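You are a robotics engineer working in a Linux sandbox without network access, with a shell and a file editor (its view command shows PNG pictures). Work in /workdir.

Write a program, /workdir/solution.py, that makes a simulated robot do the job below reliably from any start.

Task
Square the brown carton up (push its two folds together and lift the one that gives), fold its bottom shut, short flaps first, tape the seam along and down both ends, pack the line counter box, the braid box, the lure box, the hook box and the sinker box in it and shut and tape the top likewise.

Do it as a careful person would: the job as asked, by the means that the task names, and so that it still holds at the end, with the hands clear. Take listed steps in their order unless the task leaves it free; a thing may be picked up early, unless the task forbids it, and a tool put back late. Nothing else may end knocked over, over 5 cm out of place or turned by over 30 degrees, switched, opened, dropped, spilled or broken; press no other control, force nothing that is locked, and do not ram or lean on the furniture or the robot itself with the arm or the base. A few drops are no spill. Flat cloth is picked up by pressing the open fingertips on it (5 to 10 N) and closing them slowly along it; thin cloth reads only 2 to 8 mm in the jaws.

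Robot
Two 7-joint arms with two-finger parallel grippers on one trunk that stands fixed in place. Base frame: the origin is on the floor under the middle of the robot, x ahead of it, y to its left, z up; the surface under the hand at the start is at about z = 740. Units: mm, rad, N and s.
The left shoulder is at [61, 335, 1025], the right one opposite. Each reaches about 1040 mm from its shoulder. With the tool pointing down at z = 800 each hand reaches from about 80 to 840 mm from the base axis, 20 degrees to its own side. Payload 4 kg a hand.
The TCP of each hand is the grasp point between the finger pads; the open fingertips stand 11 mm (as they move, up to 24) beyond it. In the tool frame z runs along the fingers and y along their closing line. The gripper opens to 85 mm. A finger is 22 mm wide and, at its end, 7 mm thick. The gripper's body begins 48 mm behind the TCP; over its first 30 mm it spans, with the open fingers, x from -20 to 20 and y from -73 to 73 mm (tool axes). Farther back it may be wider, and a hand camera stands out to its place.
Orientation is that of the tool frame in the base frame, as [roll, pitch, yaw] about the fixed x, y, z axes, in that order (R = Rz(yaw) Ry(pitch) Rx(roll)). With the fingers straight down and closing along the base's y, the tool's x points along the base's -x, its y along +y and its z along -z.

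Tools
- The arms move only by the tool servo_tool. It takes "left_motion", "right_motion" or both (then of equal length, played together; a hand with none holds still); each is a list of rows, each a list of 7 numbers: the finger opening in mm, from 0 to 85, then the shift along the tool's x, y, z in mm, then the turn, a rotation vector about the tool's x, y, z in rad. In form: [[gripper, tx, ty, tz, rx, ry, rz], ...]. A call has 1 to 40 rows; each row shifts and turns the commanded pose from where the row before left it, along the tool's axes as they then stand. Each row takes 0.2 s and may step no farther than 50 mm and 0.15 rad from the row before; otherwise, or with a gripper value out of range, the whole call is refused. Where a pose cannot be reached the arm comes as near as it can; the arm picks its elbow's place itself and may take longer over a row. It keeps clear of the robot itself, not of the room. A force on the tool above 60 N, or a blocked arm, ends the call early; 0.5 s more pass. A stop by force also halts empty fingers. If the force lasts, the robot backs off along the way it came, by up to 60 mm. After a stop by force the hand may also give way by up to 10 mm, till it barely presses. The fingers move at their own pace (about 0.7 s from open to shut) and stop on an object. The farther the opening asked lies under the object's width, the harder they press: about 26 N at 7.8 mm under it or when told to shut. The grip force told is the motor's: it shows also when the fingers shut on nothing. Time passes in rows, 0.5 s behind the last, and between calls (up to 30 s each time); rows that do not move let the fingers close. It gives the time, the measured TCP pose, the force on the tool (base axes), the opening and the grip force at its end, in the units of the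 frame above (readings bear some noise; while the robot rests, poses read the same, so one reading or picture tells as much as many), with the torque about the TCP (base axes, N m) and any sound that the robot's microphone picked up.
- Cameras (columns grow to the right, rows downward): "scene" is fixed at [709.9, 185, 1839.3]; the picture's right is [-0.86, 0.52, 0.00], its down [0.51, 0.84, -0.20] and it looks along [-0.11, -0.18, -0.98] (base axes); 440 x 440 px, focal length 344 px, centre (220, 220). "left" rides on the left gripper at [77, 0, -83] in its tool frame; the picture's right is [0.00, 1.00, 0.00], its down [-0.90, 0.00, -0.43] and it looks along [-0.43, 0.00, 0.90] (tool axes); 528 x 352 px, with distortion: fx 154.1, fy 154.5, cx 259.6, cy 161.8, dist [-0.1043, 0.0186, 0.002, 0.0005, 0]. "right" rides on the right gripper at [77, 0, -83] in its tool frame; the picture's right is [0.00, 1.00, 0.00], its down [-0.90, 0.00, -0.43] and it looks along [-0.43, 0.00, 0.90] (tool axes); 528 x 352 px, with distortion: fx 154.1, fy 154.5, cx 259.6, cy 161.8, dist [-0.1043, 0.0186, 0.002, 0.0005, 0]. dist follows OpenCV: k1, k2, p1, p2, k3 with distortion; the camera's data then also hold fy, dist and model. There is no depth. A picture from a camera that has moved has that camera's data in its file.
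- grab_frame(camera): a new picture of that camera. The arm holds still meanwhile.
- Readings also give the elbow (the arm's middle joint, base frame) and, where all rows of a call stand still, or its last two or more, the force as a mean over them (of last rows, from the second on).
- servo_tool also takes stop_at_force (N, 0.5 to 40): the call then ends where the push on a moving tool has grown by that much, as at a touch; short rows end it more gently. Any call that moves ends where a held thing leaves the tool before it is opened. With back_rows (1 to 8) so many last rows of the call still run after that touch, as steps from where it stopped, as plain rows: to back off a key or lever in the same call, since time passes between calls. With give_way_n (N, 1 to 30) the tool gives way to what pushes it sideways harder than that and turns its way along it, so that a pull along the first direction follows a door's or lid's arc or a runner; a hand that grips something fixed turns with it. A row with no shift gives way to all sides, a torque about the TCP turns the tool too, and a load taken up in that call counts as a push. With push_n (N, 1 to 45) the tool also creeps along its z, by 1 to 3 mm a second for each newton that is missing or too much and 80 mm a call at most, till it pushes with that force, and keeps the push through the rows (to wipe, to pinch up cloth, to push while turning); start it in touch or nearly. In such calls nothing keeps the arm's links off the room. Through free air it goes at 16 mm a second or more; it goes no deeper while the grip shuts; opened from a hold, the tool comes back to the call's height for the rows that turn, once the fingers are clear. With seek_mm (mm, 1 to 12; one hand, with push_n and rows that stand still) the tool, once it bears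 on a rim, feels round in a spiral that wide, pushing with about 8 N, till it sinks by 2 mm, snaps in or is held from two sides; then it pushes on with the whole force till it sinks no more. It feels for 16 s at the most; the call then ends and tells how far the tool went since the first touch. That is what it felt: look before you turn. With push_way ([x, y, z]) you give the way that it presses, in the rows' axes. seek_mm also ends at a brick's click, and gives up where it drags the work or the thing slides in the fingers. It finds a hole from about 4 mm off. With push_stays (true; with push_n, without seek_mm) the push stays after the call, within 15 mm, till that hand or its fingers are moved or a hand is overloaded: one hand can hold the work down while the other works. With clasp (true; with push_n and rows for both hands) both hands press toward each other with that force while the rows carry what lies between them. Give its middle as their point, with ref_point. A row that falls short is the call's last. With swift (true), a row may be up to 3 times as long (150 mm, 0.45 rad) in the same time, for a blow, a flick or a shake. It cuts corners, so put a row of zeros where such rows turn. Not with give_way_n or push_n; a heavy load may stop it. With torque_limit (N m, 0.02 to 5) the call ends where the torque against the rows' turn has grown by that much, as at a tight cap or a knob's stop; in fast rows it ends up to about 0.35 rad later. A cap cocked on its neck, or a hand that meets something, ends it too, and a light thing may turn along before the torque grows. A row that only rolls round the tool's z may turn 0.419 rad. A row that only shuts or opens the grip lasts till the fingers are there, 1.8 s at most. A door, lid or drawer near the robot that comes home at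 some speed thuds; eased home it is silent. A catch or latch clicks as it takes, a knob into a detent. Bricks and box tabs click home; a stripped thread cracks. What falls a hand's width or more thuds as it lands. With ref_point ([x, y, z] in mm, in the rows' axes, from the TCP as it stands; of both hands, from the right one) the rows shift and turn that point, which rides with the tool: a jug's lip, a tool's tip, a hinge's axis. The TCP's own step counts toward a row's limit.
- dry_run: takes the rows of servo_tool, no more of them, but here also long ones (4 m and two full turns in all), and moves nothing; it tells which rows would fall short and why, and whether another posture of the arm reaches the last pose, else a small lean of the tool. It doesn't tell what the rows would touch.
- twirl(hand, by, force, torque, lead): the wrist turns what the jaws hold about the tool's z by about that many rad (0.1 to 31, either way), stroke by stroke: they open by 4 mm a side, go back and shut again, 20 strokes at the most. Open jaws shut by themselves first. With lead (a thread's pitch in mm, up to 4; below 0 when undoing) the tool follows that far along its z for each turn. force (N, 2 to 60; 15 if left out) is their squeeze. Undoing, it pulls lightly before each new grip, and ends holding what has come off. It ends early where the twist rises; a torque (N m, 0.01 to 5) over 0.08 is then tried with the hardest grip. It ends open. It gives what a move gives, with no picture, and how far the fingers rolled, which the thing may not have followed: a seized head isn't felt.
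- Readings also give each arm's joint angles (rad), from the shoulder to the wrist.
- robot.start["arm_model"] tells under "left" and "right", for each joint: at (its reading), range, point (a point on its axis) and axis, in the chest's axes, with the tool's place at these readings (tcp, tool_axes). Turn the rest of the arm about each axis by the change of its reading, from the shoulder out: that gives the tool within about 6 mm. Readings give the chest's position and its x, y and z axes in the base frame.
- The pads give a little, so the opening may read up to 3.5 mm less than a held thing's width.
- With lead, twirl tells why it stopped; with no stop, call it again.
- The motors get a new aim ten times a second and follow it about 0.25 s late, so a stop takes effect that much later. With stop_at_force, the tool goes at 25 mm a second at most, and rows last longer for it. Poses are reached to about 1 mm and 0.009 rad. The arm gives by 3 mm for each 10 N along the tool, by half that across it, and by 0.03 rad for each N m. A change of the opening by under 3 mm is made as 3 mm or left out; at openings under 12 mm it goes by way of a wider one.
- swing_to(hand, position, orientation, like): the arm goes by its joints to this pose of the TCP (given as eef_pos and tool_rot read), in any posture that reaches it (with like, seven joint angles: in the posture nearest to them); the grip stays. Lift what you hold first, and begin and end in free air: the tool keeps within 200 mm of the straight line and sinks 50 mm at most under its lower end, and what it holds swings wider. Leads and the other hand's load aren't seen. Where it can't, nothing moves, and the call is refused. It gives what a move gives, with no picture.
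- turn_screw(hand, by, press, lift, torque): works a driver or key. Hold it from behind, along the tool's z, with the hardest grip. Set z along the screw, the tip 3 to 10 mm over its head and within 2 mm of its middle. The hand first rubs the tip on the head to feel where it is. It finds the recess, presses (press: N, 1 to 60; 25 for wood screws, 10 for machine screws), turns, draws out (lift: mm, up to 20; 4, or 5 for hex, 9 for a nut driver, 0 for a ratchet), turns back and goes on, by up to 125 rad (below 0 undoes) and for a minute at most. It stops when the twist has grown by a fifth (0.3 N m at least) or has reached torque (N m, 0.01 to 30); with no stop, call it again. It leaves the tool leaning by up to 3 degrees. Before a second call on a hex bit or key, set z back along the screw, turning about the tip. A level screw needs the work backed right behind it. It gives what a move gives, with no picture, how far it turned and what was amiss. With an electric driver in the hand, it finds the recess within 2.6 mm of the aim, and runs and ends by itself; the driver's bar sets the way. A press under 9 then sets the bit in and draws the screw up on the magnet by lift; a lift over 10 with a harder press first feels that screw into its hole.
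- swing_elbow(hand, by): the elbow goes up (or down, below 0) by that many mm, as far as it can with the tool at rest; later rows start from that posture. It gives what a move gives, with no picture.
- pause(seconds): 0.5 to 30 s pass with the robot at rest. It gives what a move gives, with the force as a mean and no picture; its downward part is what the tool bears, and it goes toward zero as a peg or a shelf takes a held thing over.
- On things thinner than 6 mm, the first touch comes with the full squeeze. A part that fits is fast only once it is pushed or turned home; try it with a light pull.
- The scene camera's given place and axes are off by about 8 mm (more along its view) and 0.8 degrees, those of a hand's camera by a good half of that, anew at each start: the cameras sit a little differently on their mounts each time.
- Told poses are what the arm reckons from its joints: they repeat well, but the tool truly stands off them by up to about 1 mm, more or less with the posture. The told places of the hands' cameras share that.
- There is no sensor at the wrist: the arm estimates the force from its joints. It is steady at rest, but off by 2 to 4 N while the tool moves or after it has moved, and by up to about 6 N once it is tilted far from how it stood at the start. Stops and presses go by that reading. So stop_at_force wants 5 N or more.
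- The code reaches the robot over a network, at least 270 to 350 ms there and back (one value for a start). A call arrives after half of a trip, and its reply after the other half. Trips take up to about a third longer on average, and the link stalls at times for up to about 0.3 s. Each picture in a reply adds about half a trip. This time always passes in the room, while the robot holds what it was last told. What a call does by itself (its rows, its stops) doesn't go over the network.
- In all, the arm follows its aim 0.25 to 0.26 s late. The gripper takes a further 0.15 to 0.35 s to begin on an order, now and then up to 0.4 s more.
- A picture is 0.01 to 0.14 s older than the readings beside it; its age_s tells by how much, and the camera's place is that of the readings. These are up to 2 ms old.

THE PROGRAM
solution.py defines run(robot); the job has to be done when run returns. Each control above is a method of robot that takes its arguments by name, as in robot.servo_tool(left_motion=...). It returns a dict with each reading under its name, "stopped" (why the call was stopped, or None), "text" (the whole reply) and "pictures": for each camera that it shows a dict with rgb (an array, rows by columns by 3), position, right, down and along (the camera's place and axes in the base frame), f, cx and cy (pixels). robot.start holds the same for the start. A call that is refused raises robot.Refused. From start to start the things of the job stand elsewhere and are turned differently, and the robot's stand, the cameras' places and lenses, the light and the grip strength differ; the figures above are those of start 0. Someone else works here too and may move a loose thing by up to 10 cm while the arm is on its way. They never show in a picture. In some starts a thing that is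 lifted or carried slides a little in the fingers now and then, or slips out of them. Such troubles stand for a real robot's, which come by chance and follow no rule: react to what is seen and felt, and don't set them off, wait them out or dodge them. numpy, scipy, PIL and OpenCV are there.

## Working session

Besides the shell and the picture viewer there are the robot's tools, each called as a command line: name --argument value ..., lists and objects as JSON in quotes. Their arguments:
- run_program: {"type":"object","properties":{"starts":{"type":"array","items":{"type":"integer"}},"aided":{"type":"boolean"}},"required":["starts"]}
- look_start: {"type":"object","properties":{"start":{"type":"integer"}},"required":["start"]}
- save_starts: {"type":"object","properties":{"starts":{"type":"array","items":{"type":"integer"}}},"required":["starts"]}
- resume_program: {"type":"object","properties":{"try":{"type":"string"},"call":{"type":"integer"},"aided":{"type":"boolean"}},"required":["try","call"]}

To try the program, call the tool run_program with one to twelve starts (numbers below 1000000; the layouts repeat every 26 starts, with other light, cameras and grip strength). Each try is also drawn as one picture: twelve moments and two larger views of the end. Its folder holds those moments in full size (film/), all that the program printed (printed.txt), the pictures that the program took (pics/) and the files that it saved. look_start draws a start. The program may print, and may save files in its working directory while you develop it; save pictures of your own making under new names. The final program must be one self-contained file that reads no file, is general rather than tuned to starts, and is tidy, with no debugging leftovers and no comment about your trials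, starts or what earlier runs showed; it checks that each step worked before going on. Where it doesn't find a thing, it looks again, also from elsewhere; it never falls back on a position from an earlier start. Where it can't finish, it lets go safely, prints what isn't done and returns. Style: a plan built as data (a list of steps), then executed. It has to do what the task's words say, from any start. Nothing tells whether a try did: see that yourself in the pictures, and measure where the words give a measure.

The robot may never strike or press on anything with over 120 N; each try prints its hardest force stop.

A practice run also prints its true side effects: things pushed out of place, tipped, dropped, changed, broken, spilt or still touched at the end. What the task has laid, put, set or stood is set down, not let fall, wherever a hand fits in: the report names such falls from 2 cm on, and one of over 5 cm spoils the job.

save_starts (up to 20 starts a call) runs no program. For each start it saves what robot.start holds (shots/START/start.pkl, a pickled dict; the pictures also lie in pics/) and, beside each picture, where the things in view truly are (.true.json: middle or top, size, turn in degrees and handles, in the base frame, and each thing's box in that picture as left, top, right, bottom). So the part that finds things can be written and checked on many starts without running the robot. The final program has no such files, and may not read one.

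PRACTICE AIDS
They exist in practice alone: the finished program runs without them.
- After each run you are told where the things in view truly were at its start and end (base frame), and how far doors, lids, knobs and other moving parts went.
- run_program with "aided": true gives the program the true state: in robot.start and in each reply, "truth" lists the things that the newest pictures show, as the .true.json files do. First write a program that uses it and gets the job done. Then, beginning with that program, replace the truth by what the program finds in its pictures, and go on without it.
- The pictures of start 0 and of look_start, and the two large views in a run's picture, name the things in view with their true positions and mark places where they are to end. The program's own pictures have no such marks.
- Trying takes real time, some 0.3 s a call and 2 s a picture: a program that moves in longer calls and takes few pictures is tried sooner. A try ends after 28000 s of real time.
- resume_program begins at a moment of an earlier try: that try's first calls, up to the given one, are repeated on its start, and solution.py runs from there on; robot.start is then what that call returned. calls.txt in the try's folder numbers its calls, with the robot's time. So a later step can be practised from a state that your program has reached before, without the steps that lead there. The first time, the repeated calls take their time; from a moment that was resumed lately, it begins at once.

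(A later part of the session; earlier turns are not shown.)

```bash
cd /workdir && cat src/20_arms.py src/50_job.py
```

```text
# ---------------------------------------------------------------- the arms

WRIST = 309.5                 # from the wrist's centre to the TCP
LENS = vec(77, 0, -83)        # the hand camera in the tool frame
DOWN = frame(-Z, X)


def tip(opening):
    """How far the fingertips stand beyond the TCP."""
    return 24 - 57 * (1 - np.sqrt(1 - (opening / 114 - 0.11) ** 2))


def wrist(M):
    return M[:3, 3] - WRIST * M[:3, 2]


def hand_at(place, rotation, point):
    """The tool pose that brings this point of the hand to a place."""
    return pose(place - rotation @ np.asarray(point, float), rotation)


def hand_on(place, normal, rotation, opening=0):
    """The tool pose in which the fingertips' nearest edge touches a surface."""
    stand_off = 11 * abs(normal @ rotation[:, 0]) + (opening / 2 + 7) * abs(normal @ rotation[:, 1])
    return hand_at(place + stand_off * normal, rotation, (0, 0, tip(opening)))


def camera_at(place, target, up=Z):
    return hand_at(place, frame(target - place, up), LENS)


def hand_points(opening):
    """Points on the hand's outline in the tool frame."""
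    half, end = opening / 2, tip(opening)
    lower, upper = min(half + 33, 73), 63 + opening / 9
    profile = np.array([(11, half, end), (11, half + 7, end), (11, half + 9, -12), (18, half + 12, -18),
                        (18, lower, -21), (18, upper, -78)])
    finger = [*np.linspace(profile[:-1], profile[1:], 4).reshape(-1, 3), (20, 15, -48)]
    fittings = [(64, 13, -95), (88, 13, -82), (99, 13, -100), (-56, 22, -80), (-56, 22, -116),
                (50, 47, -140), (84, 16, -140), (84, 47, -140), (84, 47, -162)]
    return np.array([(sx * x, sy * y, z) for x, y, z in finger for sx in (1, -1) for sy in (1, -1)]
                    + [(x, sy * y, z) for x, y, z in fittings for sy in (1, -1)]
                    + [(39 * cos(a), 39 * sin(a), -s) for s in range(100, 290, 20) for a in range(0, 360, 45)], float)


class Chain:
    """Kinematics of one arm."""

    def __init__(self, start, hand):
        model = start['arm_model'][hand]
        chest = pose(start['chest position'], np.array(start['chest axes']).T)
        self.zero = np.array(model['at'])
        self.low, self.high = np.array(model['range']).T
        self.points = apply(chest, model['point'])
        self.axes = np.array([chest[:3, :3] @ unit(axis) for axis in model['axis']])
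        x, _, z = np.array(model['tool_axes'])
        self.tool = chest @ pose(model['tcp'], frame(z, x))
        self.shoulder = self.points[1]

    def forward(self, q):
        """The tool's pose, and each joint's place and axis."""
        R, shift = np.eye(3), np.zeros(3)
        points, axes = np.empty((7, 3)), np.empty((7, 3))
        for i in range(7):
            points[i], axes[i] = R @ self.points[i] + shift, R @ self.axes[i]
            R = R @ from_rotvec(self.axes[i] * (q[i] - self.zero[i]))
            shift = points[i] - R @ self.points[i]
        return pose(shift, R) @ self.tool, points, axes

    def solve(self, goal, q, rounds, centring=0.0):
        """Joint angles near q that reach the goal, or None."""
        low, high = self.low + 0.03, self.high - 0.03
        for k in range(rounds):
            M, points, axes = self.forward(q)
            error = np.r_[(goal[:3, 3] - M[:3, 3]) / 300, to_rotvec(goal[:3, :3] @ M[:3, :3].T)]
            if np.linalg.norm(error) < 1e-3 and (k > 8 or not centring):
                break
            J = np.vstack([np.cross(axes, M[:3, 3] - points).T / 300, axes.T])
            pull = -centring * ((2 * q - low - high) / (high - low)) ** 5 * (np.arange(7) != 3)
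            for _ in range(2):
                step = pull + J.T @ np.linalg.solve(J @ J.T + 1e-3 * np.eye(6), error - J @ pull)
                stuck = ((q >= high) & (step > 0)) | ((q <= low) & (step < 0))
                if not stuck.any():
                    break
                J = J * ~stuck
            q = np.clip(q + step * min(1, 0.4 / (np.abs(step).max() + 1e-9)), low, high)
        return q if np.linalg.norm(error) < 7e-3 else None

    def follow(self, path, q):
        """The postures along a path, or None where it leaves the arm's reach."""
        track = [q]
        for A, B in zip(path, path[1:]):
            count = in_steps(A, B, 60, 18)
            for i in range(count):
                q = self.solve(between(A, B, (i + 1) / count), q, 16)
                if q is None:
                    return None
                track.append(q)
        return np.array(track)

    def ease(self, track, taken):
        """A mark for postures: high for joints far from their ends, a bent wrist, an elbow up and out, and a free arm."""
        room = min(np.minimum(track - self.low, self.high - track).min(), 0.15 + np.abs(track[:, 5]).min() / 2)
        links = np.array([self.links(q) for q in track[::-2]])
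        free = distances(links.reshape(-1, 3), taken).min() - 48
        outwards = np.cross(Z, links[:, -1] - self.shoulder) * np.sign(self.shoulder[1])
        elbow_out = ((links[:, 3] - self.shoulder) * outwards).sum(axis=1) / np.linalg.norm(outwards, axis=1)
        return (min(room, 0.35) + min(links[:, 3, 2].min() - 1250, 0) / 1000 + min(elbow_out.min() + 60, 0) / 800
                + min(free - 30, 0) / 150)

    def links(self, q):
        """Points along the arm from the middle of the upper arm to the wrist."""
        joints = self.forward(q)[1]
        return np.vstack([np.linspace(joints[2], joints[3], 4), np.linspace(joints[3], joints[5], 7)])

    def postures(self, path, now, taken=()):
        """Marks and postures at the start of a path from which it can be followed, the best first."""
        seeds = [vec(a, 0.8, -a, 1.2, b, c, d) for a in (-0.5, 0.5) for b, c in ((0, 1), (0, -1), (1.8, 1), (-1.8, 1))
                 for d in (-1.8, 1.8)]
        found = []
        for seed in [now] + seeds:
            q = self.solve(path[0], seed, 60, centring=0.1)
            if q is not None and q[1] > -0.3 and all(np.abs(q - other).max() > 0.3 for _, other in found):
                track = self.follow(path, q)
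                if track is not None:
                    change = 0.07 * np.abs(q - now)[:6].max() + 0.01 * abs(q - now)[6]
                    found.append((self.ease(track, taken) - change, q))
        return sorted(found, key=lambda item: -item[0])

    def legs(self, a, b):
        """The straight way between two postures, in pieces over which the tool keeps near a straight line."""
        if np.abs(b - a).max() < 1e-6:
            return []
        track = np.linspace(a, b, 3 + int(np.abs(b - a).max() / 0.1))
        places = np.array([self.forward(q)[0][:3, 3] for q in track])
        strays = np.linalg.norm(places - np.linspace(places[0], places[-1], len(track)), axis=1).max()
        if strays < 160 and places[:, 2].min() > places[[0, -1], 2].min() - 35:
            return [track]
        return self.legs(a, (a + b) / 2) + self.legs((a + b) / 2, b)

    def spare_reach(self, *poses):
        """How much farther the arm could stretch at the worst of these tool poses."""
        return min(728 - np.linalg.norm(wrist(M) - self.shoulder) for M in poses)


class Arms:
    """Moves the two arms and keeps what they last told."""

    def __init__(self, robot, obstacles):
        self.robot, self.obstacles = robot, obstacles
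        self.chain = {hand: Chain(robot.start, hand) for hand in HANDS}
        self.told = robot.start
        self.aim = {hand: self.pose(hand) for hand in HANDS}
        self.opening = dict.fromkeys(HANDS, 85)
        self.load = dict.fromkeys(HANDS, ())      # blocks in the tool frame of what each hand carries
        self.least_width = dict.fromkeys(HANDS, 0)
        self.margin = 25                          # how far a way through free air keeps off things

    def pose(self, hand):
        return pose(self.told[hand + '_eef_pos'], Rotation.from_euler('xyz', self.told[hand + '_tool_rot']).as_matrix())

    def joints(self, hand):
        return np.array(self.told[hand + '_joint angles'])

    def force(self, hand):
        return np.array(self.told[hand + '_force'])

    def width(self, hand):
        return self.told[hand + '_grip_width']

    def heard(self, sound):
        """Whether this was the last sound of the last call."""
        return bool(re.search(r'heard:.*%s\W*$' % sound, self.told['text'], re.MULTILINE))

    def body(self, hand, posture=None):
        """Blocks that hold the arm and its hand, as they stand or in another posture."""
        M, joints, _ = self.chain[hand].forward(self.joints(hand) if posture is None else posture)
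        M = self.pose(hand) if posture is None else M
        half = self.width(hand) / 2
        return [rod(joints[1], joints[3], 55), rod(joints[3], joints[5], 50),
                block(M, (-45, 45), (-45, 45), (-WRIST - 45, -80)), block(M, (-56, 99), (-30, 30), (-162, -85)),
                block(M, (-20, 20), (-72, 72), (-85, -46))] + [
                part for side in (1, -1) for part in (block(M, (-20, 20), (side * (half - 12), side * 72), (-46, -15)),
                                                      block(M, (-11, 11), (side * half, side * (half + 9)), (-15, 22)))]

    def note(self, reply, **aims):
        """Take in the reply to a call that was to bring hands to these poses.  False if it did not."""
        self.told = reply
        arrived = not reply['stopped'] and 'out of reach' not in reply['text']
        self.aim.update(aims if arrived else {hand: self.pose(hand) for hand in aims})
        for hand in HANDS:
            if self.load[hand] and self.width(hand) < self.least_width[hand]:
                self.load[hand] = ()
                raise Lost('the %s hand has lost what it held' % hand)
        return arrived

    def wait(self, seconds):
        for left in np.arange(seconds, 0, -30):
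            self.note(self.robot.pause(seconds=float(min(left, 30))))

    def stopped_idly(self, hands):
        """Whether the last call ended only because a pushing finger lost touch or a joint fell behind."""
        why = self.told['stopped'] or ''
        unloaded = all(np.linalg.norm(self.force(hand)) < 12 for hand in hands)
        return 'left the tool' in why or ('blocked' in why and unloaded)

    def rows(self, hand, poses):
        steps = [inverse(A) @ B for A, B in zip([self.aim[hand]] + poses, poses)]
        return [[float(v) for v in (self.opening[hand], *S[:3, 3], *to_rotvec(S[:3, :3]))] for S in steps]

    def go(self, speed=150, spin=34, rest=0, guard=None, **ways):
        """Lead the named hands through poses together, at mm/s and degrees/s.  False if it ended early."""
        ways = {hand: way if isinstance(way, list) else [way] for hand, way in ways.items()}
        plan = {hand: [self.aim[hand]] for hand in ways}
        for k in range(max(map(len, ways.values()))):
            legs = {hand: (plan[hand][-1], way[min(k, len(way) - 1)]) for hand, way in ways.items()}
            count = max(in_steps(*leg, speed / 5, spin / 5) for leg in legs.values())
            for hand, leg in legs.items():
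                plan[hand] += [between(*leg, (i + 1) / count) for i in range(count)]
        plan = {hand: poses[1:] + poses[-1:] * rest for hand, poses in plan.items()}
        options = {'stop_at_force': guard} if guard else {}
        stops = 0
        while all(plan.values()):
            reply = self.robot.servo_tool(**{hand + '_motion': self.rows(hand, poses[:40]) for hand, poses in plan.items()},
                                          **options)
            if self.note(reply, **{hand: poses[:40][-1] for hand, poses in plan.items()}):
                plan = {hand: poses[40:] for hand, poses in plan.items()}
            elif stops < 4 and self.stopped_idly(plan):
                stops, row = stops + 1, max(0, int(re.search(r'row (\d+)', reply['stopped']).group(1)) - 1)
                plan = {hand: [between(self.aim[hand], poses[row], s) for s in (0.2, 0.4, 0.6, 0.8)] + poses[row:]
                        for hand, poses in plan.items()}
            else:
                return False
        return True

    def move(self, **how):
        """As go, for a move that has to run to its end."""
        if not self.go(**how):
            raise Trouble('a move ended early (%s)' % (self.told['stopped'] or 'out of reach'))

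    def grip(self, **openings):
        self.opening.update(openings)
        self.go(rest=4, **{hand: self.aim[hand] for hand in openings})

    def reaches(self, hand, path):
        """Whether the robot itself can follow a path from its present posture."""
        poses = [self.aim[hand]] + path
        legs = [i + 1 for i in range(len(path))]
        length = np.cumsum([apart(poses[i - 1], poses[i]) for i in legs], axis=0)
        count = min(40, int(((length[:, 0] < 3900) & (length[:, 1] < 700)).sum()))
        reply = self.robot.dry_run(**{hand + '_motion': self.rows(hand, path[:count])})
        return 'would fall short: row' not in reply['text']

    def clear(self, hand, track):
        """Whether arm, hand and load keep off everything in these postures; near the ends less room will do."""
        other, chain = OTHER[hand], self.chain[hand]
        blocks = self.obstacles() + self.body(other) + [(self.pose(other) @ M, half) for M, half in self.load[other]]
        shape = np.vstack([hand_points(self.opening[hand]), outline(self.load[hand], 4)])
        points = np.array([np.vstack([chain.links(q), apply(chain.forward(q)[0], shape)]) for q in track])
        room = distances(points.reshape(-1, 3), blocks).reshape(len(track), -1)
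        room = np.minimum(room[:, :11].min(axis=1) - 48, room[:, 11:].min(axis=1))
        needs = [min(room[end] - 3, room[end] / 2) + np.linalg.norm(points[:, 11] - points[end, 11], axis=1) / 5
                 for end in (0, -1)]
        return room[-1] > -5 and (room >= np.minimum(np.minimum(*needs), self.margin)).all()

    def roomy(self, hand, poses):
        """The first of these poses that is within reach and well off everything, or the nearest to that."""
        blocks, shape = self.obstacles() + self.body(OTHER[hand]), hand_points(self.opening[hand])
        return max(poses, key=lambda M: min(self.chain[hand].spare_reach(M), 5,
                                            distances(apply(M, shape), blocks).min() - 25))

    def aloft(self, hand, M, height):
        """A pose raised, and drawn towards the shoulder as far as it takes to stay within reach."""
        chain = self.chain[hand]
        toward = unit((chain.shoulder - M[:3, 3]) * (1, 1, 0))
        poses = [pose(height * Z + back * toward) @ M for back in range(0, 200, 10)]
        return next((M for M in poses if chain.spare_reach(M) > 10), poses[-1])

    def travel(self, hand, path, later=(), others=()):
        """Bring a hand through free air to the start of a path.

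        The posture has to suit all of the path.  As far as can be, it also suits the later poses
        and leaves the other arm room for the poses named as others.
< truncated lines 285-346 >
...).tolist())
                except self.robot.Refused:
                    break
                if not self.note(reply, **{hand: M}) or np.abs(self.joints(hand) - leg[-1]).max() > 0.6:
                    return False
            else:
                return self.reaches(hand, path)
            if leg is not legs[0]:
                return False
        return False


# ---------------------------------------------------------------- what is known while the job goes on

BOXES = {'line counter box': ((85, 52, 40), (27, 7, 0.8, 150)),
         'braid box': ((75, 52, 36), (120, 45, 0.25, 70)),
         'lure box': ((110, 38, 28), (217, 25, 0.4, 110)),
         'hook box': ((66, 38, 24), (4, 11, 0.5, 175)),
         'sinker box': ((60, 44, 28), (54, 10, 0.6, 150))}
ON_LEGS, ON_BOTTOM = TABLE + 126, TABLE + 52      # height of the carton's middle
TABLE_TOP = block(np.eye(4), (150, 1500), (-900, 900), (0, TABLE))
OVERHEAD = block(np.eye(4), (-500, 1500), (-900, 900), (1560, 2500))
TRIES = 3


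class Job:
    def __init__(self, robot):
        self.robot = robot
        self.mounts = {camera: np.zeros(6) for camera in MOUNT_SPREAD}
        self.casts = {camera: colour_cast(robot.start['pictures'][camera]) for camera in MOUNT_SPREAD}
        self.carton, self.gun = Carton(), Gun()
        self.boxes = {name: Box(name, *looks) for name, looks in BOXES.items()}
        self.packed, self.held = [], {}
        self.grasp, self.first_glimpse = {}, {}      # a grasp is a held thing's pose in the tool frame
        self.edge = self.leaflet = self.box_places = self.gun_home = self.gun_rest = None
        self.arms = Arms(robot, self.obstacles)

    def things(self, *but):
        """Blocks of the things that are in no hand."""
        return [part for thing in (self.carton, self.gun, *self.boxes.values())
                if thing not in but and thing not in self.held.values() for part in thing.bulk()]

    def obstacles(self):
        if self.gun_home is None:
            return [(raised(TABLE_TOP[0], 150), TABLE_TOP[1]), OVERHEAD]
        return self.room() + self.things()

    def room(self):
        """The table, the overhead camera's space, the sloping leaflet, the wall and the clutter beyond the gun."""
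        return [TABLE_TOP, OVERHEAD, block(self.leaflet @ pose(rotation=turn(X, 36)), (0, 700), (0, 300), (-200, 0)),
                block(self.leaflet, (-900, 1200), (260, 500), (0, 1200)),
                block(self.gun_home, (-200, 600), (100, 700), (-30, 60))]

    def contents(self, *but):
        return [part for box in self.packed if box not in but for part in box.blocks()]

    def take(self, *cameras, gain=1):
        """New views; a gain brightens them, for things in the shade."""
        arms = self.arms.body('left') + self.arms.body('right')
        pictures = {camera: self.robot.grab_frame(camera=camera)['pictures'][camera] for camera in cameras or MOUNT_SPREAD}
        return [View(camera, dict(picture, rgb=picture['rgb'] * float(gain)), self.casts[camera], self.mounts, arms)
                for camera, picture in pictures.items()]

    def stand_by(self, target, nearer=0, hands=HANDS):
        """Hands to where their cameras look at a place from either side."""
        for hand in hands:
            eyes = [target + (-130 - nearer - k, (300 - nearer) * SIDE[hand], 330 + k / 3) for k in range(0, 250, 60)]
            with contextlib.suppress(NoWay):
                self.arms.travel(hand, [self.arms.roomy(hand, [camera_at(eye, target) for eye in eyes])])

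    def park(self, hand):
        """A hand out of the other's way, with its camera still on the carton."""
        self.arms.travel(hand, [camera_at(vec(360, 40 + 490 * SIDE[hand], 1130), vec(600, 90, TABLE))])

    def bring_both(self, paths):
        """Bring both hands to the starts of their paths.  If the left arm bars the way, the right one goes first."""
        try:
            self.arms.travel('left', paths['left'], others=paths['right'])
            self.arms.travel('right', paths['right'])
        except NoWay:
            self.park('left')
            self.arms.travel('right', paths['right'], others=paths['left'])
            self.arms.travel('left', paths['left'])

    def sight_carton(self, views, unknown):
        """Fit the carton to pictures; unknown gives the range of each angle that may have changed much."""
        carton, others = self.carton, self.things(self.carton, *self.packed)
        carton.spread[4:] = [0, 0, 5 * (carton.angle > 5 or 6 in unknown)] + [0] * 8 if carton.lying else \
            [0.5, 0.5, 3] + [8] * 4 + [2 * (carton.state[11] < 45)] * 4
        first, before = carton.state.copy(), carton.middle()
        grids = [(18, 6, range(-6, 7, 3)), (120, 8, range(-32, 33, 4))]
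        for attempt in range(5 if unknown else 3):
            carton.state = first.copy()
            if attempt < 2:
                search(carton, views, *grids[attempt], others)
            else:
                carton.state[list(unknown)] = [np.linspace(*ends, 7)[2 * attempt - 3] for ends in unknown.values()]
                find(carton, views, others)
            for _ in range(2 * bool(unknown)):
                if not carton.lying:
                    refine([carton], views, others, (4, 2))
                for k, (low, high) in unknown.items():
                    search(carton, views, 18 * carton.lying, 6, np.arange(low, high + 1, 3) - carton.state[k], others, k)
                search(carton, views, 9, 3, range(-2, 3, 2), others)
            refine([carton], views, others)
            if agreement(carton, views, others)[0] > 0.3:
                for box in self.packed:
                    box.put(carton.middle() @ inverse(before) @ box.place())
                return True
        carton.state = first
        return False

    def see_carton(self, unknown=(), hands=()):
        """Look at the carton; the named hands are free to go and look.  Gives its middle, level."""
        for attempt in range(TRIES):
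            self.stand_by(self.carton.middle()[:3, 3], 70 * attempt, hands)
            if self.sight_carton(self.take(), self.carton.any_shape() if attempt else dict(unknown)):
                return upright(*self.carton.middle()[:3, 3], self.carton.state[3])
        raise Trouble('the carton is not to be seen')

    def sight(self, thing, views):
        """Fit a thing on the table to pictures: near its last place, else anywhere."""
        others, first, attitude = self.things(thing, *self.packed), thing.state.copy(), thing.attitude
        if thing.fallen:
            edges, colour = best_attitude(thing, lambda: find(thing, views, others), [TABLE])
        else:
            search(thing, views, 12, 3, range(-6, 7, 3), others)
            refine([thing], views, others)
            edges, colour = agreement(thing, views, others)
            if edges < 0.5 or colour < 0.15:
                edges, colour = find(thing, views, others)
        if edges < 0.45 or colour < 0.15:
            thing.lie(attitude, TABLE)
            thing.state = first
            return False
        return True

    def see(self, thing, hands):
        """Look at a thing on the table, if need be from elsewhere too."""
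        for attempt in range(TRIES + 1):
            if attempt:
                self.stand_by(thing.place()[:3, 3] * (0.8 if thing is self.gun else 1, 1, 1), 70 * (attempt - 1), hands)
            if self.sight(thing, self.take('scene', *hands)):
                return thing.place()
            thing.fallen |= attempt > 0
        raise Trouble('the %s is not to be seen' % thing.name)

    def approach(self, hand, thing, path, later=()):
        """Bring a hand to the start of its path to a thing and look again; gives how far the thing is off its place."""
        before = thing.place()
        self.arms.travel(hand, path, later)
        there = self.arms.aim[hand]
        off = max(apart(self.see(thing, [hand]), before))
        if self.arms.aim[hand] is not there:      # it had to go and look from elsewhere
            self.arms.travel(hand, path, later)
        return off

    def pick(self, hand, thing):
        """Take note that the jaws have closed on a thing."""
        arms, tool = self.arms, inverse(self.arms.pose(hand))
        self.held[hand], self.grasp[hand], thing.fallen = thing, tool @ thing.place(), False
        arms.load[hand] = [(tool @ M, half) for M, half in thing.bulk()]
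        arms.least_width[hand] = (arms.width(hand) + arms.opening[hand]) / 2
        if thing is not self.carton:
            self.first_glimpse[hand] = self.glimpse(hand)

    def glimpse(self, hand):
        """How far off its grasp the hand's camera sees the held thing; None if that is not clear."""
        thing, views = self.held[hand], self.take(hand)
        thing.hold(self.arms.pose(hand) @ self.grasp[hand])
        usual, thing.spread = thing.spread, vec(8, 3, 6, 1.5, 1.5, 8)
        refine([thing], views, reaches=(12, 9, 6, 4, 3, 2, 1.5))
        thing.spread = usual
        return thing.state.copy() if agreement(thing, views)[0] > 0.55 else None

    def present_grasp(self, hand):
        """The grasp, with what the held thing has slid between the jaws since it was taken."""
        thing, first, now = self.held[hand], self.first_glimpse[hand], self.glimpse(hand)
        thing.state[:] = 0 if first is None or now is None else (now - first) * (1, 0, 1, 0, 0, 1)
        return inverse(self.arms.pose(hand)) @ thing.place()

    def let_go(self, hand, opening, rests):
        """Open a hand.  What it held is taken to rest at the given pose."""
        self.held.pop(hand).put(rests)
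        self.arms.load[hand] = ()
        self.arms.grip(**{hand: opening})

    def under(self, hand, height):
        """Where the thing of a hand would come to lie if it dropped straight down."""
        M = self.arms.pose(hand) @ self.grasp[hand]
        return upright(*M[:2, 3], height, yaw_of(M))

    def least_lean(self, hand, make, leans, spare=8):
        """The first of these leans at which the poses made with it are all within reach."""
        room = [self.arms.chain[hand].spare_reach(*make(lean)) for lean in leans]
        return leans[int(np.argmax(np.minimum(room, spare)))]

    def best_spot(self, height, works, off_boxes):
        """Where the carton best stands: on the table, off the other things, and in reach for the works.

        Each work is a hand and the poses that it has to take, in the carton's frame.
        """
        loose = outline([part for box in self.boxes.values() if box not in self.packed for part in box.blocks()], 5)
        hand = self.gun.place() @ GUN_GRASP
        arm = np.vstack([np.linspace(hand[:3, 3], wrist(hand), 8), np.linspace(wrist(hand), self.arms.chain['left'].shoulder, 14)])
        places = np.array([(x, y, height) for x in range(440, 760, 10) for y in range(-60, 300, 10)], float)
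        best = -np.inf, None
        for yaw in range(75, 111, 5):
            R = turn(Z, yaw)

            def outside(points, half):
                out = np.abs((points - places[:, None]) @ R) - half
                return (np.linalg.norm(np.maximum(out, 0), axis=2) + np.minimum(out.max(axis=2), 0)).min(axis=1)

            corners = places[:, None] + np.array([(114 * a, 79 * b, 0) for a in (1, -1) for b in (1, -1)]) @ R.T
            rooms = [-apply(inverse(self.edge), corners)[..., 1].max(axis=1) + 5,
                     -apply(inverse(self.leaflet), corners)[..., 1].max(axis=1) - 30,
                     outside(loose, (114, 79, 200)) - off_boxes, outside(arm, (114, 79, 60)) - 55]
            for hand, poses in works:
                wrists = places[:, None] + np.array([wrist(M) for M in poses]) @ R.T
                arms = wrists - self.arms.chain[hand].shoulder
                stretch = np.linalg.norm(arms, axis=2)
                elbow = np.arccos(np.clip((stretch - 78600 / stretch) / 628, -1, 1))
                bend = np.arccos((arms * (np.array([M[:3, 2] for M in poses]) @ R.T)).sum(axis=2) / stretch) - elbow
                crossing = 130 + SIDE[hand] * wrists[..., 1]
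                rooms += [2 * np.min([720 - stretch, stretch - 290], axis=(0, 2)), np.min([150 * (1.9 - bend), crossing], axis=(0, 2))]
            marks = sum(np.minimum(room, 25) + 3 * np.minimum(room, 0) for room in rooms)
            marks -= abs(yaw - 90) / 4 + np.linalg.norm(places[:, :2] - (580, 100), axis=1) / 50
            if marks.max() > best[0]:
                best = marks.max(), pose(places[marks.argmax()], R)
        return best[1]


def find_flat(job, views):
    """Find the flat carton in the scene picture, then in those of the hands, whose nearer cameras tell its place better."""
    carton = job.carton
    for mount in job.mounts.values():
        mount[:] = 0
    find(carton, views[:1])
    seen_from_above = carton.state[:3].copy()
    search(carton, views[1:], 40, 4, range(-4, 5, 2))
    refine([carton], views[1:])
    job.mounts['scene'][:3] = (carton.state[:3] - seen_from_above) @ views[0].told[:3, :3]
    refine([carton], views, reaches=(7, 5, 4, 3, 2), mounts=job.mounts)
    return agreement(carton, views)[0] > 0.4


def look_round(job):
    """Find everything, and from several sides, which also tells how the cameras sit on their mounts."""
    carton, gun, arms = job.carton, job.gun, job.arms
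    for attempt in range(TRIES):
        job.stand_by(vec(600, 60, TABLE + 40), 70 * attempt)
        views = job.take()
        if find_flat(job, views):
            break
    else:
        raise Trouble('the flat carton is not to be seen')
    middle, near = apply(carton.place(), [(0, 0, 0), (-230, -60, 0)])
    sights = {'left': [(vec(640, 330, 1090), vec(1000, 120, TABLE), Z), (middle + (-40, 30, 330), middle, X),
                       (middle + (-100, 20, 280), middle - 30 * X, Y)],
              'right': [(near + (20, -30, 330), near, X), (near + (0, -60, 270), near + 40 * X, -Y)]}
    for hand in HANDS:
        back = arms.aim[hand]
        for place, target, up in sights[hand]:
            arms.travel(hand, [camera_at(place, target, up)])
            views += job.take(hand)
        arms.travel(hand, [back])
    refine([carton], views, reaches=(6, 4, 3, 2, 1.5), mounts=job.mounts)
    found = [carton]
    for thing in (gun, *job.boxes.values()):
        if find(thing, views, [part for other in found for part in other.bulk()])[0] > 0.4:
            found.append(thing)
    for _ in range(2):
        refine(found, views, mounts=job.mounts)
    job.edge = border(views[0], carton, 1, (-280, 450), (60, 330))
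    job.leaflet = border(views[0], carton, -1, (-130, 130), (130, 480))
    for thing in (gun, *job.boxes.values()):
        if thing not in found:
            thing.state[:2] = (900, 100) if thing is gun else near[:2]
            job.see(thing, HANDS)
    job.leaflet = job.leaflet @ pose((apply(inverse(job.leaflet), gun.place()[:3, 3])[0] + 130, 0, 0))
    job.gun_home, job.box_places = gun.place(), [box.place()[:2, 3] for box in job.boxes.values()]
```

```bash
cd /workdir && cat src/30_things.py && cat fake.py && cat all.sh
```

```text
# ---------------------------------------------------------------- the things of the job

class Thing:
    """A shape whose state begins with x, y, z, yaw and two tilts, all taken from its anchor."""
    paint = None              # hue, how far it may differ, and the least vividness and brightness
    label = 0.0               # how far white speaks for it
    colour_weights = (0.4, -0.25)   # of its colour on it and beside it, against its edges
    breadth = 16              # of a patch of its colour
    farthest = 1300           # from the robot's axis
    turns = range(0, 180, 12)  # yaws worth trying
    attitudes = 1             # in how many ways it can come to lie after a fall

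    def __init__(self, name, state, spread):
        self.name, self.state, self.spread = name, vec(*state), vec(*spread)
        self.anchor, self.attitude, self.fallen = np.eye(4), 0, False

    def place(self):
        x, y, z, yaw, *tilt = self.state[:6]
        return self.anchor @ upright(x, y, z, yaw) @ pose(rotation=from_rotvec(np.radians([*tilt, 0])))

    def put(self, M):
        """Take it to stand level at this pose."""
        self.anchor, self.state[:6] = np.eye(4), (*M[:3, 3], yaw_of(M), 0, 0)

    def hold(self, M):
        """Take it to be held at this pose."""
        self.anchor, self.state[:6] = M, 0

    def bulk(self):
        return self.blocks()

    def lines(self):
        """Segments that show on it, besides the edges of its blocks."""
        return np.empty((0, 2, 3))


class Box(Thing):
    label, farthest, attitudes = 0.7, 830, 3

    def __init__(self, name, measures, paint):
        super().__init__(name, (0,) * 6, (20, 20, 0, 20, 0, 0))
        self.measures, self.paint = vec(*measures), paint
        self.lie(0, TABLE)

    def lie(self, attitude, base):
        """Take it to lie flat, on its side or on its end."""
        self.attitude, self.size = attitude, self.measures[[[0, 1, 2], [0, 2, 1], [1, 2, 0]][attitude]]
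        self.state[2] = base + self.size[2] / 2

    def blocks(self):
        return [(self.place(), self.size / 2)]

    def lines(self):
        band = np.array([[(end, side, 1) for end in (-1, 1)] for side in (-0.36, 0.36)]) * self.size / 2
        return apply(self.place(), band) if self.attitude == 0 else super().lines()


class Gun(Thing):
    """The tape gun: x runs from the handle to the nose, z along the roll's axle, and the origin is in the roll's middle.

    It belongs on its side, with z up.  Its state gives the place of the handle's middle.
    """
    paint, breadth, turns, attitudes = (4, 10, 0.6, 165), 24, range(0, 360, 6), 4
    ROLLER, HANDLE, HEIGHT = vec(105, -59.5, 0), vec(-125, -30, 0), TABLE + 29
    PLATE = np.array([(x, y, -29) for x, y in ((-75, -45), (-75, 10), (35, 10), (117, -60), (107, -70), (50, -57), (-75, -45))])
    LIES = [(0, 0, 29), (90, 6, 18), (180, 4, 21), (270, 22, 35)]      # rolled by, nose raised by, height

    def __init__(self):
        super().__init__('tape gun', (0, 0, self.HEIGHT, 0, 0, 0), (20, 20, 0, 20, 0, 0))

    def lie(self, attitude, base):
        self.attitude, self.state[2] = attitude, base + self.LIES[attitude][2]

    def place(self):
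        rolled, nose, _ = self.LIES[self.attitude]
        return super().place() @ pose(rotation=turn(Y, -nose) @ turn(X, rolled)) @ pose(-self.HANDLE)

    def put(self, M):
        self.attitude = 0
        super().put(M @ pose(self.HANDLE))

    def hold(self, M):
        self.attitude = 0
        super().hold(M @ pose(self.HANDLE))

    def blocks(self):
        return [block(self.place(), (-188, -62), (-41, -19), (-16, 16))]

    def bulk(self):
        M = self.place()
        return self.blocks() + [block(M, (-54, 54), (-54, 54), (-29, 26)), block(M, (-62, 118), (-72, -20), (-29, 28)),
                                block(M, (-75, -54), (-45, 10), (-29, -26))]

    def lines(self):
        overturned = self.attitude == 2
        angles = np.arange(15, 166, 15) if overturned else np.arange(0, 361, 15)
        curves = [np.outer(cos(angles), radius * X) + np.outer(sin(angles), radius * Y) + (-24 if overturned else 24) * Z
                  for radius in (37, 54)] + [self.PLATE] * overturned
        return apply(self.place(), np.concatenate([np.stack([points[:-1], points[1:]], axis=1) for points in curves]))


class Carton(Thing):
    """The carton: x runs along its long walls and z along its tube.

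    After the pose its state holds the angle between the walls, then how far the flaps at +x, +y, -x and -y
    are folded, first the four towards +z.  While it lies, the pose is that of the middle of the flat sheet:
    a point that stays in the lower long wall.
    """
    paint, breadth, turns = (36, 4, 0.55, 40), 80, range(-45, 135, 4)
    colour_weights = (0, -0.1)
    BOARD, FLAP = 4, 76
    LENGTH, WIDTH = 220, 150
    HINGE = (47, 51)          # height of the short and the long flaps' hinges over the middle

    def __init__(self):
        super().__init__('carton', (0, 0, TABLE + 4, 0, 0, 0, 2) + (0,) * 8, (20, 20, 0, 20) + (0,) * 11)
        self.lying = True

    @property
    def angle(self):
        return self.state[6]

    @property
    def flaps(self):
        return self.state[7:11]

    def any_shape(self):
        """The ranges of the angles that may change."""
        return {6: (2, 100)} if self.lying else dict.fromkeys(range(7, 11), (-8, 92))

    def middle(self):
        if not self.lying:
            return self.place()
        return self.place() @ pose(self.WIDTH / 2 * vec(1 - cos(self.angle), 0, sin(self.angle)), turn(X, -90))

    def blocks(self):
        K, across = self.middle(), vec(cos(self.angle), sin(self.angle), 0)
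        parts = []
        for side in range(4):
            sign, long = (1 if side < 2 else -1), side % 2
            along, out = (X, Y) if long else (across, np.cross(across, Z))
            half = (self.WIDTH, self.LENGTH)[long] / 2
            centre = sign * (self.WIDTH / 2 * across if long else self.LENGTH / 2 * X)
            wall = K @ pose(centre + sign * out * self.BOARD / 2, frame(Z, sign * out))
            parts.append((wall, vec(self.BOARD / 2, half, self.HINGE[long])))
            for up, folded in ((1, self.state[7 + side]), (-1, self.state[11 + side])):
                hinge = wall @ pose(up * self.HINGE[long] * Z, turn(Y, -up * folded))
                parts.append((hinge @ pose(up * self.FLAP / 2 * Z), vec(self.BOARD / 2, half - 2.5, self.FLAP / 2)))
        return parts

    def bulk(self):
        """With its inside filled while it stands, so that no part of a hand reaches over a wall unnoticed."""
        top, bottom = self.HINGE[0] + self.FLAP * cos(self.state[7:].reshape(2, 4).max(axis=1))
        return self.blocks() + ([] if self.lying else [block(self.middle(), (-109, 109), (-73, 73), (-bottom, top))])

    def shaft(self):
        """The open carton as a shaft in solid ground, for nothing on a hand can pass outside its flaps."""
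        sides = [part for number, part in enumerate(self.blocks()) if number % 3 < 2]
        return self.blocks() + [(M @ pose(70 * X), half + (70, 100, 0)) for M, half in sides]
import sys,time,pickle,traceback
import lib, tools
from lib import *
np.set_printoptions(precision=0,suppress=True,linewidth=200)
L=pickle.load(open('layouts.pkl','rb'))
class Refused(Exception): pass
class Fake:
    Refused=Refused
    def __init__(s,n):
        s.start=tools.start(n); s.ch={h:Chain(s.start,h) for h in HANDS}; s.q={h:np.array(s.start[h+'_joint angles']) for h in HANDS}; s.g=dict.fromkeys(HANDS,85.); s.notes={}; s.n=0; s.sw=0
        s.M={h:s.ch[h].forward(s.q[h])[0] for h in HANDS}; s.job=None
    def reply(s,text=''):
        r=dict(stopped=None,text=text)
        for h in HANDS:
            M=s.M[h]; g=s.g[h]
            if g==0 and h=='left' and (s.job.held.get(h) is s.job.gun or (M[2,3]<790 and np.linalg.norm(M[:3,3]-s.job.gun.place()[:3,3])<200 and M[2,2]>-0.8)): g=22.4
            if g==0 and h=='left' and s.step==4: g=3.6
            if g in (48,34,40) : g+=3.2
            r.update({h+'_eef_pos':M[:3,3].copy(),h+'_tool_rot':Rotation.from_matrix(M[:3,:3]).as_euler('xyz'),h+'_joint angles':s.q[h],h+'_force':[0,0,0],h+'_grip_width':g})
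        return r
    def low(s,key,v):
        who=[x for x in traceback.extract_stack() if x.filename.endswith('lib.py') and x.name not in ('go','move','grip','travel','glide','swing','wait','roll','squeeze')][-1]
        k=(s.step,who.name,key); s.notes[k]=min(v,s.notes.get(k,999))
    def check(s,h):
        j=s.job
        if j.gun_home is None: return
        M,P,_=s.ch[h].forward(s.q[h]); hp=apply(s.M[h],hand_points(s.g[h])); arm=np.vstack([np.linspace(P[2],P[3],4),np.linspace(P[3],P[5],7)])
        busy=[t for t in j.boxes.values() if np.linalg.norm(t.place()[:3,3]-M[:3,3])<60 and s.step>8]+([j.gun] if np.linalg.norm(j.gun.place()[:3,3]-M[:3,3])<230 and M[2,2]>-0.8 else [])
        B=j.things(j.carton,*busy,*j.packed)+j.obstacles()[2:3]
        v=distances(hp,B).min()
        if v<2: s.low(h[0]+' hand-thing',v)
        if hp[:,2].min()<741: s.low(h[0]+' table',hp[:,2].min()-740)
        v=min(distances(arm,j.obstacles()).min()-48,distances(hp[-80:],j.things() if not j.carton.lying and not 8<=s.step<=8 else B).min()+5)
        if v<2: s.low(h[0]+' arm-thing',v)
        o=HANDS[1-HANDS.index(h)]; Po=s.ch[o].forward(s.q[o])[1]; Mo=s.M[o]
        OB=[rod(Po[1],Po[3],48),rod(Po[3],Po[5],42),block(Mo,(-38,38),(-38,38),(-345,-80)),block(Mo,(-56,99),(-22,22),(-116,-80)),block(Mo,(-18,18),(-65,65),(-85,-20))]
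        pts=np.vstack([hp,apply(s.M[h],outline(j.arms.load[h],4))])
        v=min(distances(pts,OB).min(),distances(arm,OB).min()-45)
        if v<6: s.low('arm-arm',v)
        if v<-3 and len(sys.argv)<3: print('   arm-arm',h,M[:3,3],100*s.q[h],100*s.q[o],distances(pts,OB).min(),distances(arm,OB).argmin(),[distances(arm,[b]).min().round() for b in OB])
    def play(s,k,real):
        s.n+=1; q=dict(s.q); M=dict(s.M); n=len(next(v for a,v in k.items() if a.endswith('_motion')))
        for i in range(n):
            for h in HANDS:
                if h+'_motion' in k:
                    r=k[h+'_motion'][i]; N=M[h]@pose(r[1:4],from_rotvec(r[4:]))
                    if real: assert np.linalg.norm(r[1:4])<=50.01 and np.linalg.norm(r[4:])<=0.1501
                    t=s.ch[h].follow([M[h],N],q[h])
                    if t is None:
                        if real: s.low(h[0]+' REACH',s.ch[h].spare_reach(N)); len(sys.argv)<3 and print('  reach',s.step,i,n,N[:3,3],100*q[h])
                        return 'would fall short: row out of reach'
                    q[h],M[h]=t[-1],N
                    if real:
                        s.q[h],s.M[h],s.g[h]=q[h],N,r[0]
                        if i%3==0 or i==n-1: s.check(h)
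        return 'heard: snap'
    def servo_tool(s,**k): return s.reply(s.play(k,True))
    def dry_run(s,**k): return dict(text=s.play(k,False))
    def pause(s,seconds): return s.reply()
    def swing_to(s,hand,position,orientation,like):
        ch=s.ch[hand]; P=np.array([ch.forward(q)[0][:3,3] for q in np.linspace(s.q[hand],like,15)]); a,b=P[0],P[-1]; t=np.clip((P-a)@(b-a)/((b-a)@(b-a)+1e-6),0,1)
        if np.linalg.norm(P-a-t[:,None]*(b-a),axis=1).max()>200 or P[:,2].min()<min(a[2],b[2])-50: raise Refused('x')
        if s.job.held.get(hand) is s.job.gun and apart(s.M[hand],ch.forward(np.array(like))[0])[1]>25: raise Refused('x')
        s.sw+=1; s.q[hand]=np.array(like); s.M[hand]=pose(position,Rotation.from_euler('xyz',orientation).as_matrix()); return s.reply()
def sight_carton(job,views,unknown):
    return True
Job.take=lambda job,*c,**k:[0,0]; Job.sight_carton=sight_carton; Job.sight=lambda *a:True
Job.glimpse=lambda job,h: job.held[h].hold(job.arms.pose(h)@job.grasp[h]); lib.see_inside=lambda *a: True
lib.tape_shows=lambda *a:1
LOGS=[]; _pw=lib.packing_way
def pw(job,box,*a):
    w=_pw(job,box,*a)
    if w is None: LOGS.append('NONE')
    else:
        H=inverse(job.carton.middle())@w[3]; LOGS.append('%s%.0f/%.0f'%(w[0][0],np.degrees(np.arcsin(H[2,1])),np.degrees(np.arcsin(w[2][0,2]))))
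    return w
lib.packing_way=pw
_travel=Arms.travel
def travel(a,hand,path,later=(),**k):
    try: _travel(a,hand,path,later,**k)
    except Trouble:
        if len(sys.argv)<6:
            import rv; np.set_printoptions(precision=0); ch=a.chain[hand]; P=ch.postures(path,a.joints(hand),a.body(OTHER[hand])); print('  spare',[round(ch.spare_reach(M)) for M in path],'postures',len(P),'carton',job.carton.state[[0,1,3]],'gun',job.gun.state[[0,1,3]],job.gun_home[:2,3])
            for _,q in P[:2]: print('  ',100*q,end=' '); rv.rooms(job,hand,[q])
            if hasattr(f,'pre'): print('  before',f.pre)
            start,goal=a.aim[hand],path[0]; top=max(start[2,3],goal[2,3]); print('  now',start[:3,3],100*a.joints(hand),'turn',apart(start,goal))
            for extra in (None,0,100):
                via=[] if extra is None else [a.aloft(hand,M,top+extra-M[2,3]) for M in (start,goal)]
                lead=ch.follow([start]+via+[goal],a.joints(hand)); print('  ',extra,end=' '); rv.rooms(job,hand,lead[::2]) if lead is not None else print('no follow')
        raise
    f.pre=(100*a.joints(hand),a.aim[hand][:3,3]); t=a.chain[hand].follow(path,a.joints(hand)); ch=a.chain[hand]
    r=-1 if t is None else np.minimum(t-ch.low,ch.high-t).min(0)
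    if np.min(r)<0.05: f.low('limit q%d'%(np.argmin(r)+1),100*np.min(r))
Arms.travel=travel
for n in map(int,sys.argv[1:]):
    t0=time.time(); f=Fake(n); job=f.job=Job(f); l=L[n]; f.step=0; info=[]; tight=[]
    job.stand_by(vec(600,60,780))
    job.carton.put(upright(*l['o'],744,l['yaw'])@pose((185,0,0))); job.gun.put(upright(*l['hub'][:2],769,l['hub'][2])); job.gun_home=job.gun.place()
    for k,b in job.boxes.items():
        c,y,_=l['boxes'].get(k,((300,0),0,0)); b.put(upright(*c,b.state[2],y))
    job.box_places=[b.place()[:2,3] for b in job.boxes.values()]
    job.edge=upright(*l['edge'][0],740,l['edge'][1]); job.leaflet=upright(*l['leaf'][0],740,l['leaf'][1]+180)
    job.leaflet=job.leaflet@pose((apply(inverse(job.leaflet),job.gun.place()[:3,3])[0]+130,0,0))
    try:
        for f.step,(name,step,*d) in list(enumerate(PLAN))[1:]:
            c0=job.carton.state[[0,1,3]].copy(); g0=job.gun.state[[0,1,3]].copy(); step(job,*d)
            if f.step==1: info.append('slide %s r%.0f'%(job.carton.state[[0,1,3]]-c0,room_to_square(job,flat_frame(job.carton),outline(job.things(job.carton),9))))
            if f.step==2: info.append('gun %s'%((job.gun.state[[0,1,3]]-g0+180)%360-180))
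            if f.step in (4,8): info.append('%s'%job.carton.state[[0,1,3]]); tight.append('%s'%job.carton.state[[0,1,3]]+' '.join('%d:%.0f'%(k,v) for k,v in enumerate(()) if v<0))
    except Trouble as e: info.append('TROUBLE %d %s in %s'%(f.step,e,[x.name+':%d'%x.lineno for x in traceback.extract_tb(e.__traceback__)][1:-1]))
    print(n,*LOGS,end=' '); LOGS.clear()
    print(*tight,*(info if len(sys.argv)<5 else [x for x in info if 'TROUBLE' in x]),'sw',f.sw,'%.0fs'%(time.time()-t0),*['%d %s %s %.0f;'%(*k,v) for k,v in f.notes.items()],flush=True)
export OMP_NUM_THREADS=1; cat src/*.py > lib.py
(python fake.py 0 1 2 3 4 5 6 7 8 9 10 11 12 > /tmp/a.txt &  python fake.py 13 14 15 16 17 18 19 20 21 22 23 24 25 > /tmp/b.txt; wait); cat /tmp/a.txt /tmp/b.txt | cut -c1-220
```

```bash
cd /workdir && sed -n 280,355p src/20_arms.py; grep -n "def rooms" -A22 rv.py
```

```text
    def travel(self, hand, path, later=(), others=()):
        """Bring a hand through free air to the start of a path.

        The posture has to suit all of the path.  As far as can be, it also suits the later poses
        and leaves the other arm room for the poses named as others.
        """
        other = OTHER[hand]
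        taken = self.body(other)
        for _, q in self.postures(other, others)[:1] if others else ():
            taken += self.body(other, q) + self.body(other, self.chain[other].follow(others, q)[-1])
        near = distances(apply(path[0], hand_points(self.opening[hand])), self.obstacles()).min() < 70
        leads = [[self.aloft(hand, path[0], height)] for height in (90, 180)]
        for lift, margin in ((0, 25), (130, 25), (0, 10), (130, 10), (0, 2)):
            self.margin = margin
            if lift:
                self.glide(hand, [self.aloft(hand, self.aim[hand], lift)], -1)
            if self.glide(hand, path, -1 if self.load[hand] else 0.15, later, taken):
                return
            best = self.postures(hand, path, later, taken)
            if best and best[0][0] < 0.25 and self.glide(hand, path, best[0][0] - 0.05, later, taken):
                return
            for lead in (*leads, []) if near else ([], *leads):
                goals = self.postures(hand, lead + path, later, taken) if lead else best
                if self.swing(hand, lead + path, goals) and (not lead or self.glide(hand, path, -1)):
                    return
            if self.glide(hand, path, -1):
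                return
        raise NoWay('the %s arm finds no way to %s' % (hand, path[0][:3, 3].round()))

    def postures(self, hand, path, later=(), taken=()):
        """Marks and postures for a path and the later poses, or failing that for the path alone."""
        chain, now = self.chain[hand], self.joints(hand)
        return later and chain.postures([*path, *later], now, taken) or chain.postures(path, now, taken)

    def glide(self, hand, path, ease, later=(), taken=()):
        """Go to the start of a path in the present posture, if that is good for it."""
        chain, start, goal = self.chain[hand], self.aim[hand], path[0]
        top = max(start[2, 3], goal[2, 3])
        for extra in (None, 0, 50, 100, 170):
            via = [] if extra is None else [self.aloft(hand, M, top + extra - M[2, 3]) for M in (start, goal)]
            lead = chain.follow([start] + via + [goal], self.joints(hand))
            if lead is None or not self.clear(hand, lead):
                continue
            rest = chain.follow([*path, *later], lead[-1])
            if rest is not None and chain.ease(rest, taken) > ease and self.reaches(hand, via + path):
                return self.go(**{hand: via + [goal]}, speed=220, spin=40)
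        return False

    def swing(self, hand, path, goals):
        """Go to the start of a path by the joints, into one of these marked postures.

        On the way the arm may be raised by some share towards a pose in which the hand is high above everything.
        Postures with a joint near its end are left out, for the robot may take another one in their stead.
        """
        chain, now = self.chain[hand], self.joints(hand)
        room = max(self.margin, 12) / 100
        goals = [q for _, q in goals if np.delete(np.minimum(q - chain.low, chain.high - q), 3).min() > room]
        for goal, lift in itertools.product(goals[:3], (0, 0.5, 1)):
            high = [q + lift * (vec(0, 0.3, 0, 1.3, 0, 0, 0) - q) * (0, 1, 0, 1, 0, 0, 0) for q in (now, goal)]
            legs = [leg for a, b in zip([now] + high, high + [goal]) for leg in chain.legs(a, b)]
            if not self.clear(hand, np.concatenate(legs)):
                continue
            for leg in legs:
                M = path[0] if leg is legs[-1] else chain.forward(leg[-1])[0]
                try:
                    reply = self.robot.swing_to(hand=hand, position=M[:3, 3].tolist(), like=leg[-1].tolist(),
                                                orientation=Rotation.from_matrix(M[:3, :3]).as_euler('xyz').tolist())
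                except self.robot.Refused:
                    break
                if not self.note(reply, **{hand: M}) or np.abs(self.joints(hand) - leg[-1]).max() > 0.6:
                    return False
            else:
                return self.reaches(hand, path)
            if leg is not legs[0]:
                return False
        return False
36:def rooms(job,hand,track):
37-    a=job.arms; o=HANDS[1-HANDS.index(hand)]; out={}
38-    groups=dict(room=job.room()[:2],leaflet=job.room()[2:3],wall=job.room()[3:],things=job.things(),other=a.body(o))
39-    for q in track:
40-        M,J,_=a.chain[hand].forward(q); parts=dict(arm=(np.array([*np.linspace(J[2],J[3],4),*np.linspace(J[3],J[5],7)]),48),hand=(apply(M,hand_points(a.opening[hand])),0))
41-        if a.load[hand]: parts['load']=(apply(M,outline(a.load[hand],4)),0)
42-        v=min((distances(p,b).min()-r,n,g) for n,(p,r) in parts.items() for g,b in groups.items())
43-        print('%s %.0f %s-%s'%(M[:3,3].round(),*v),end='; ')
44-    print()
```

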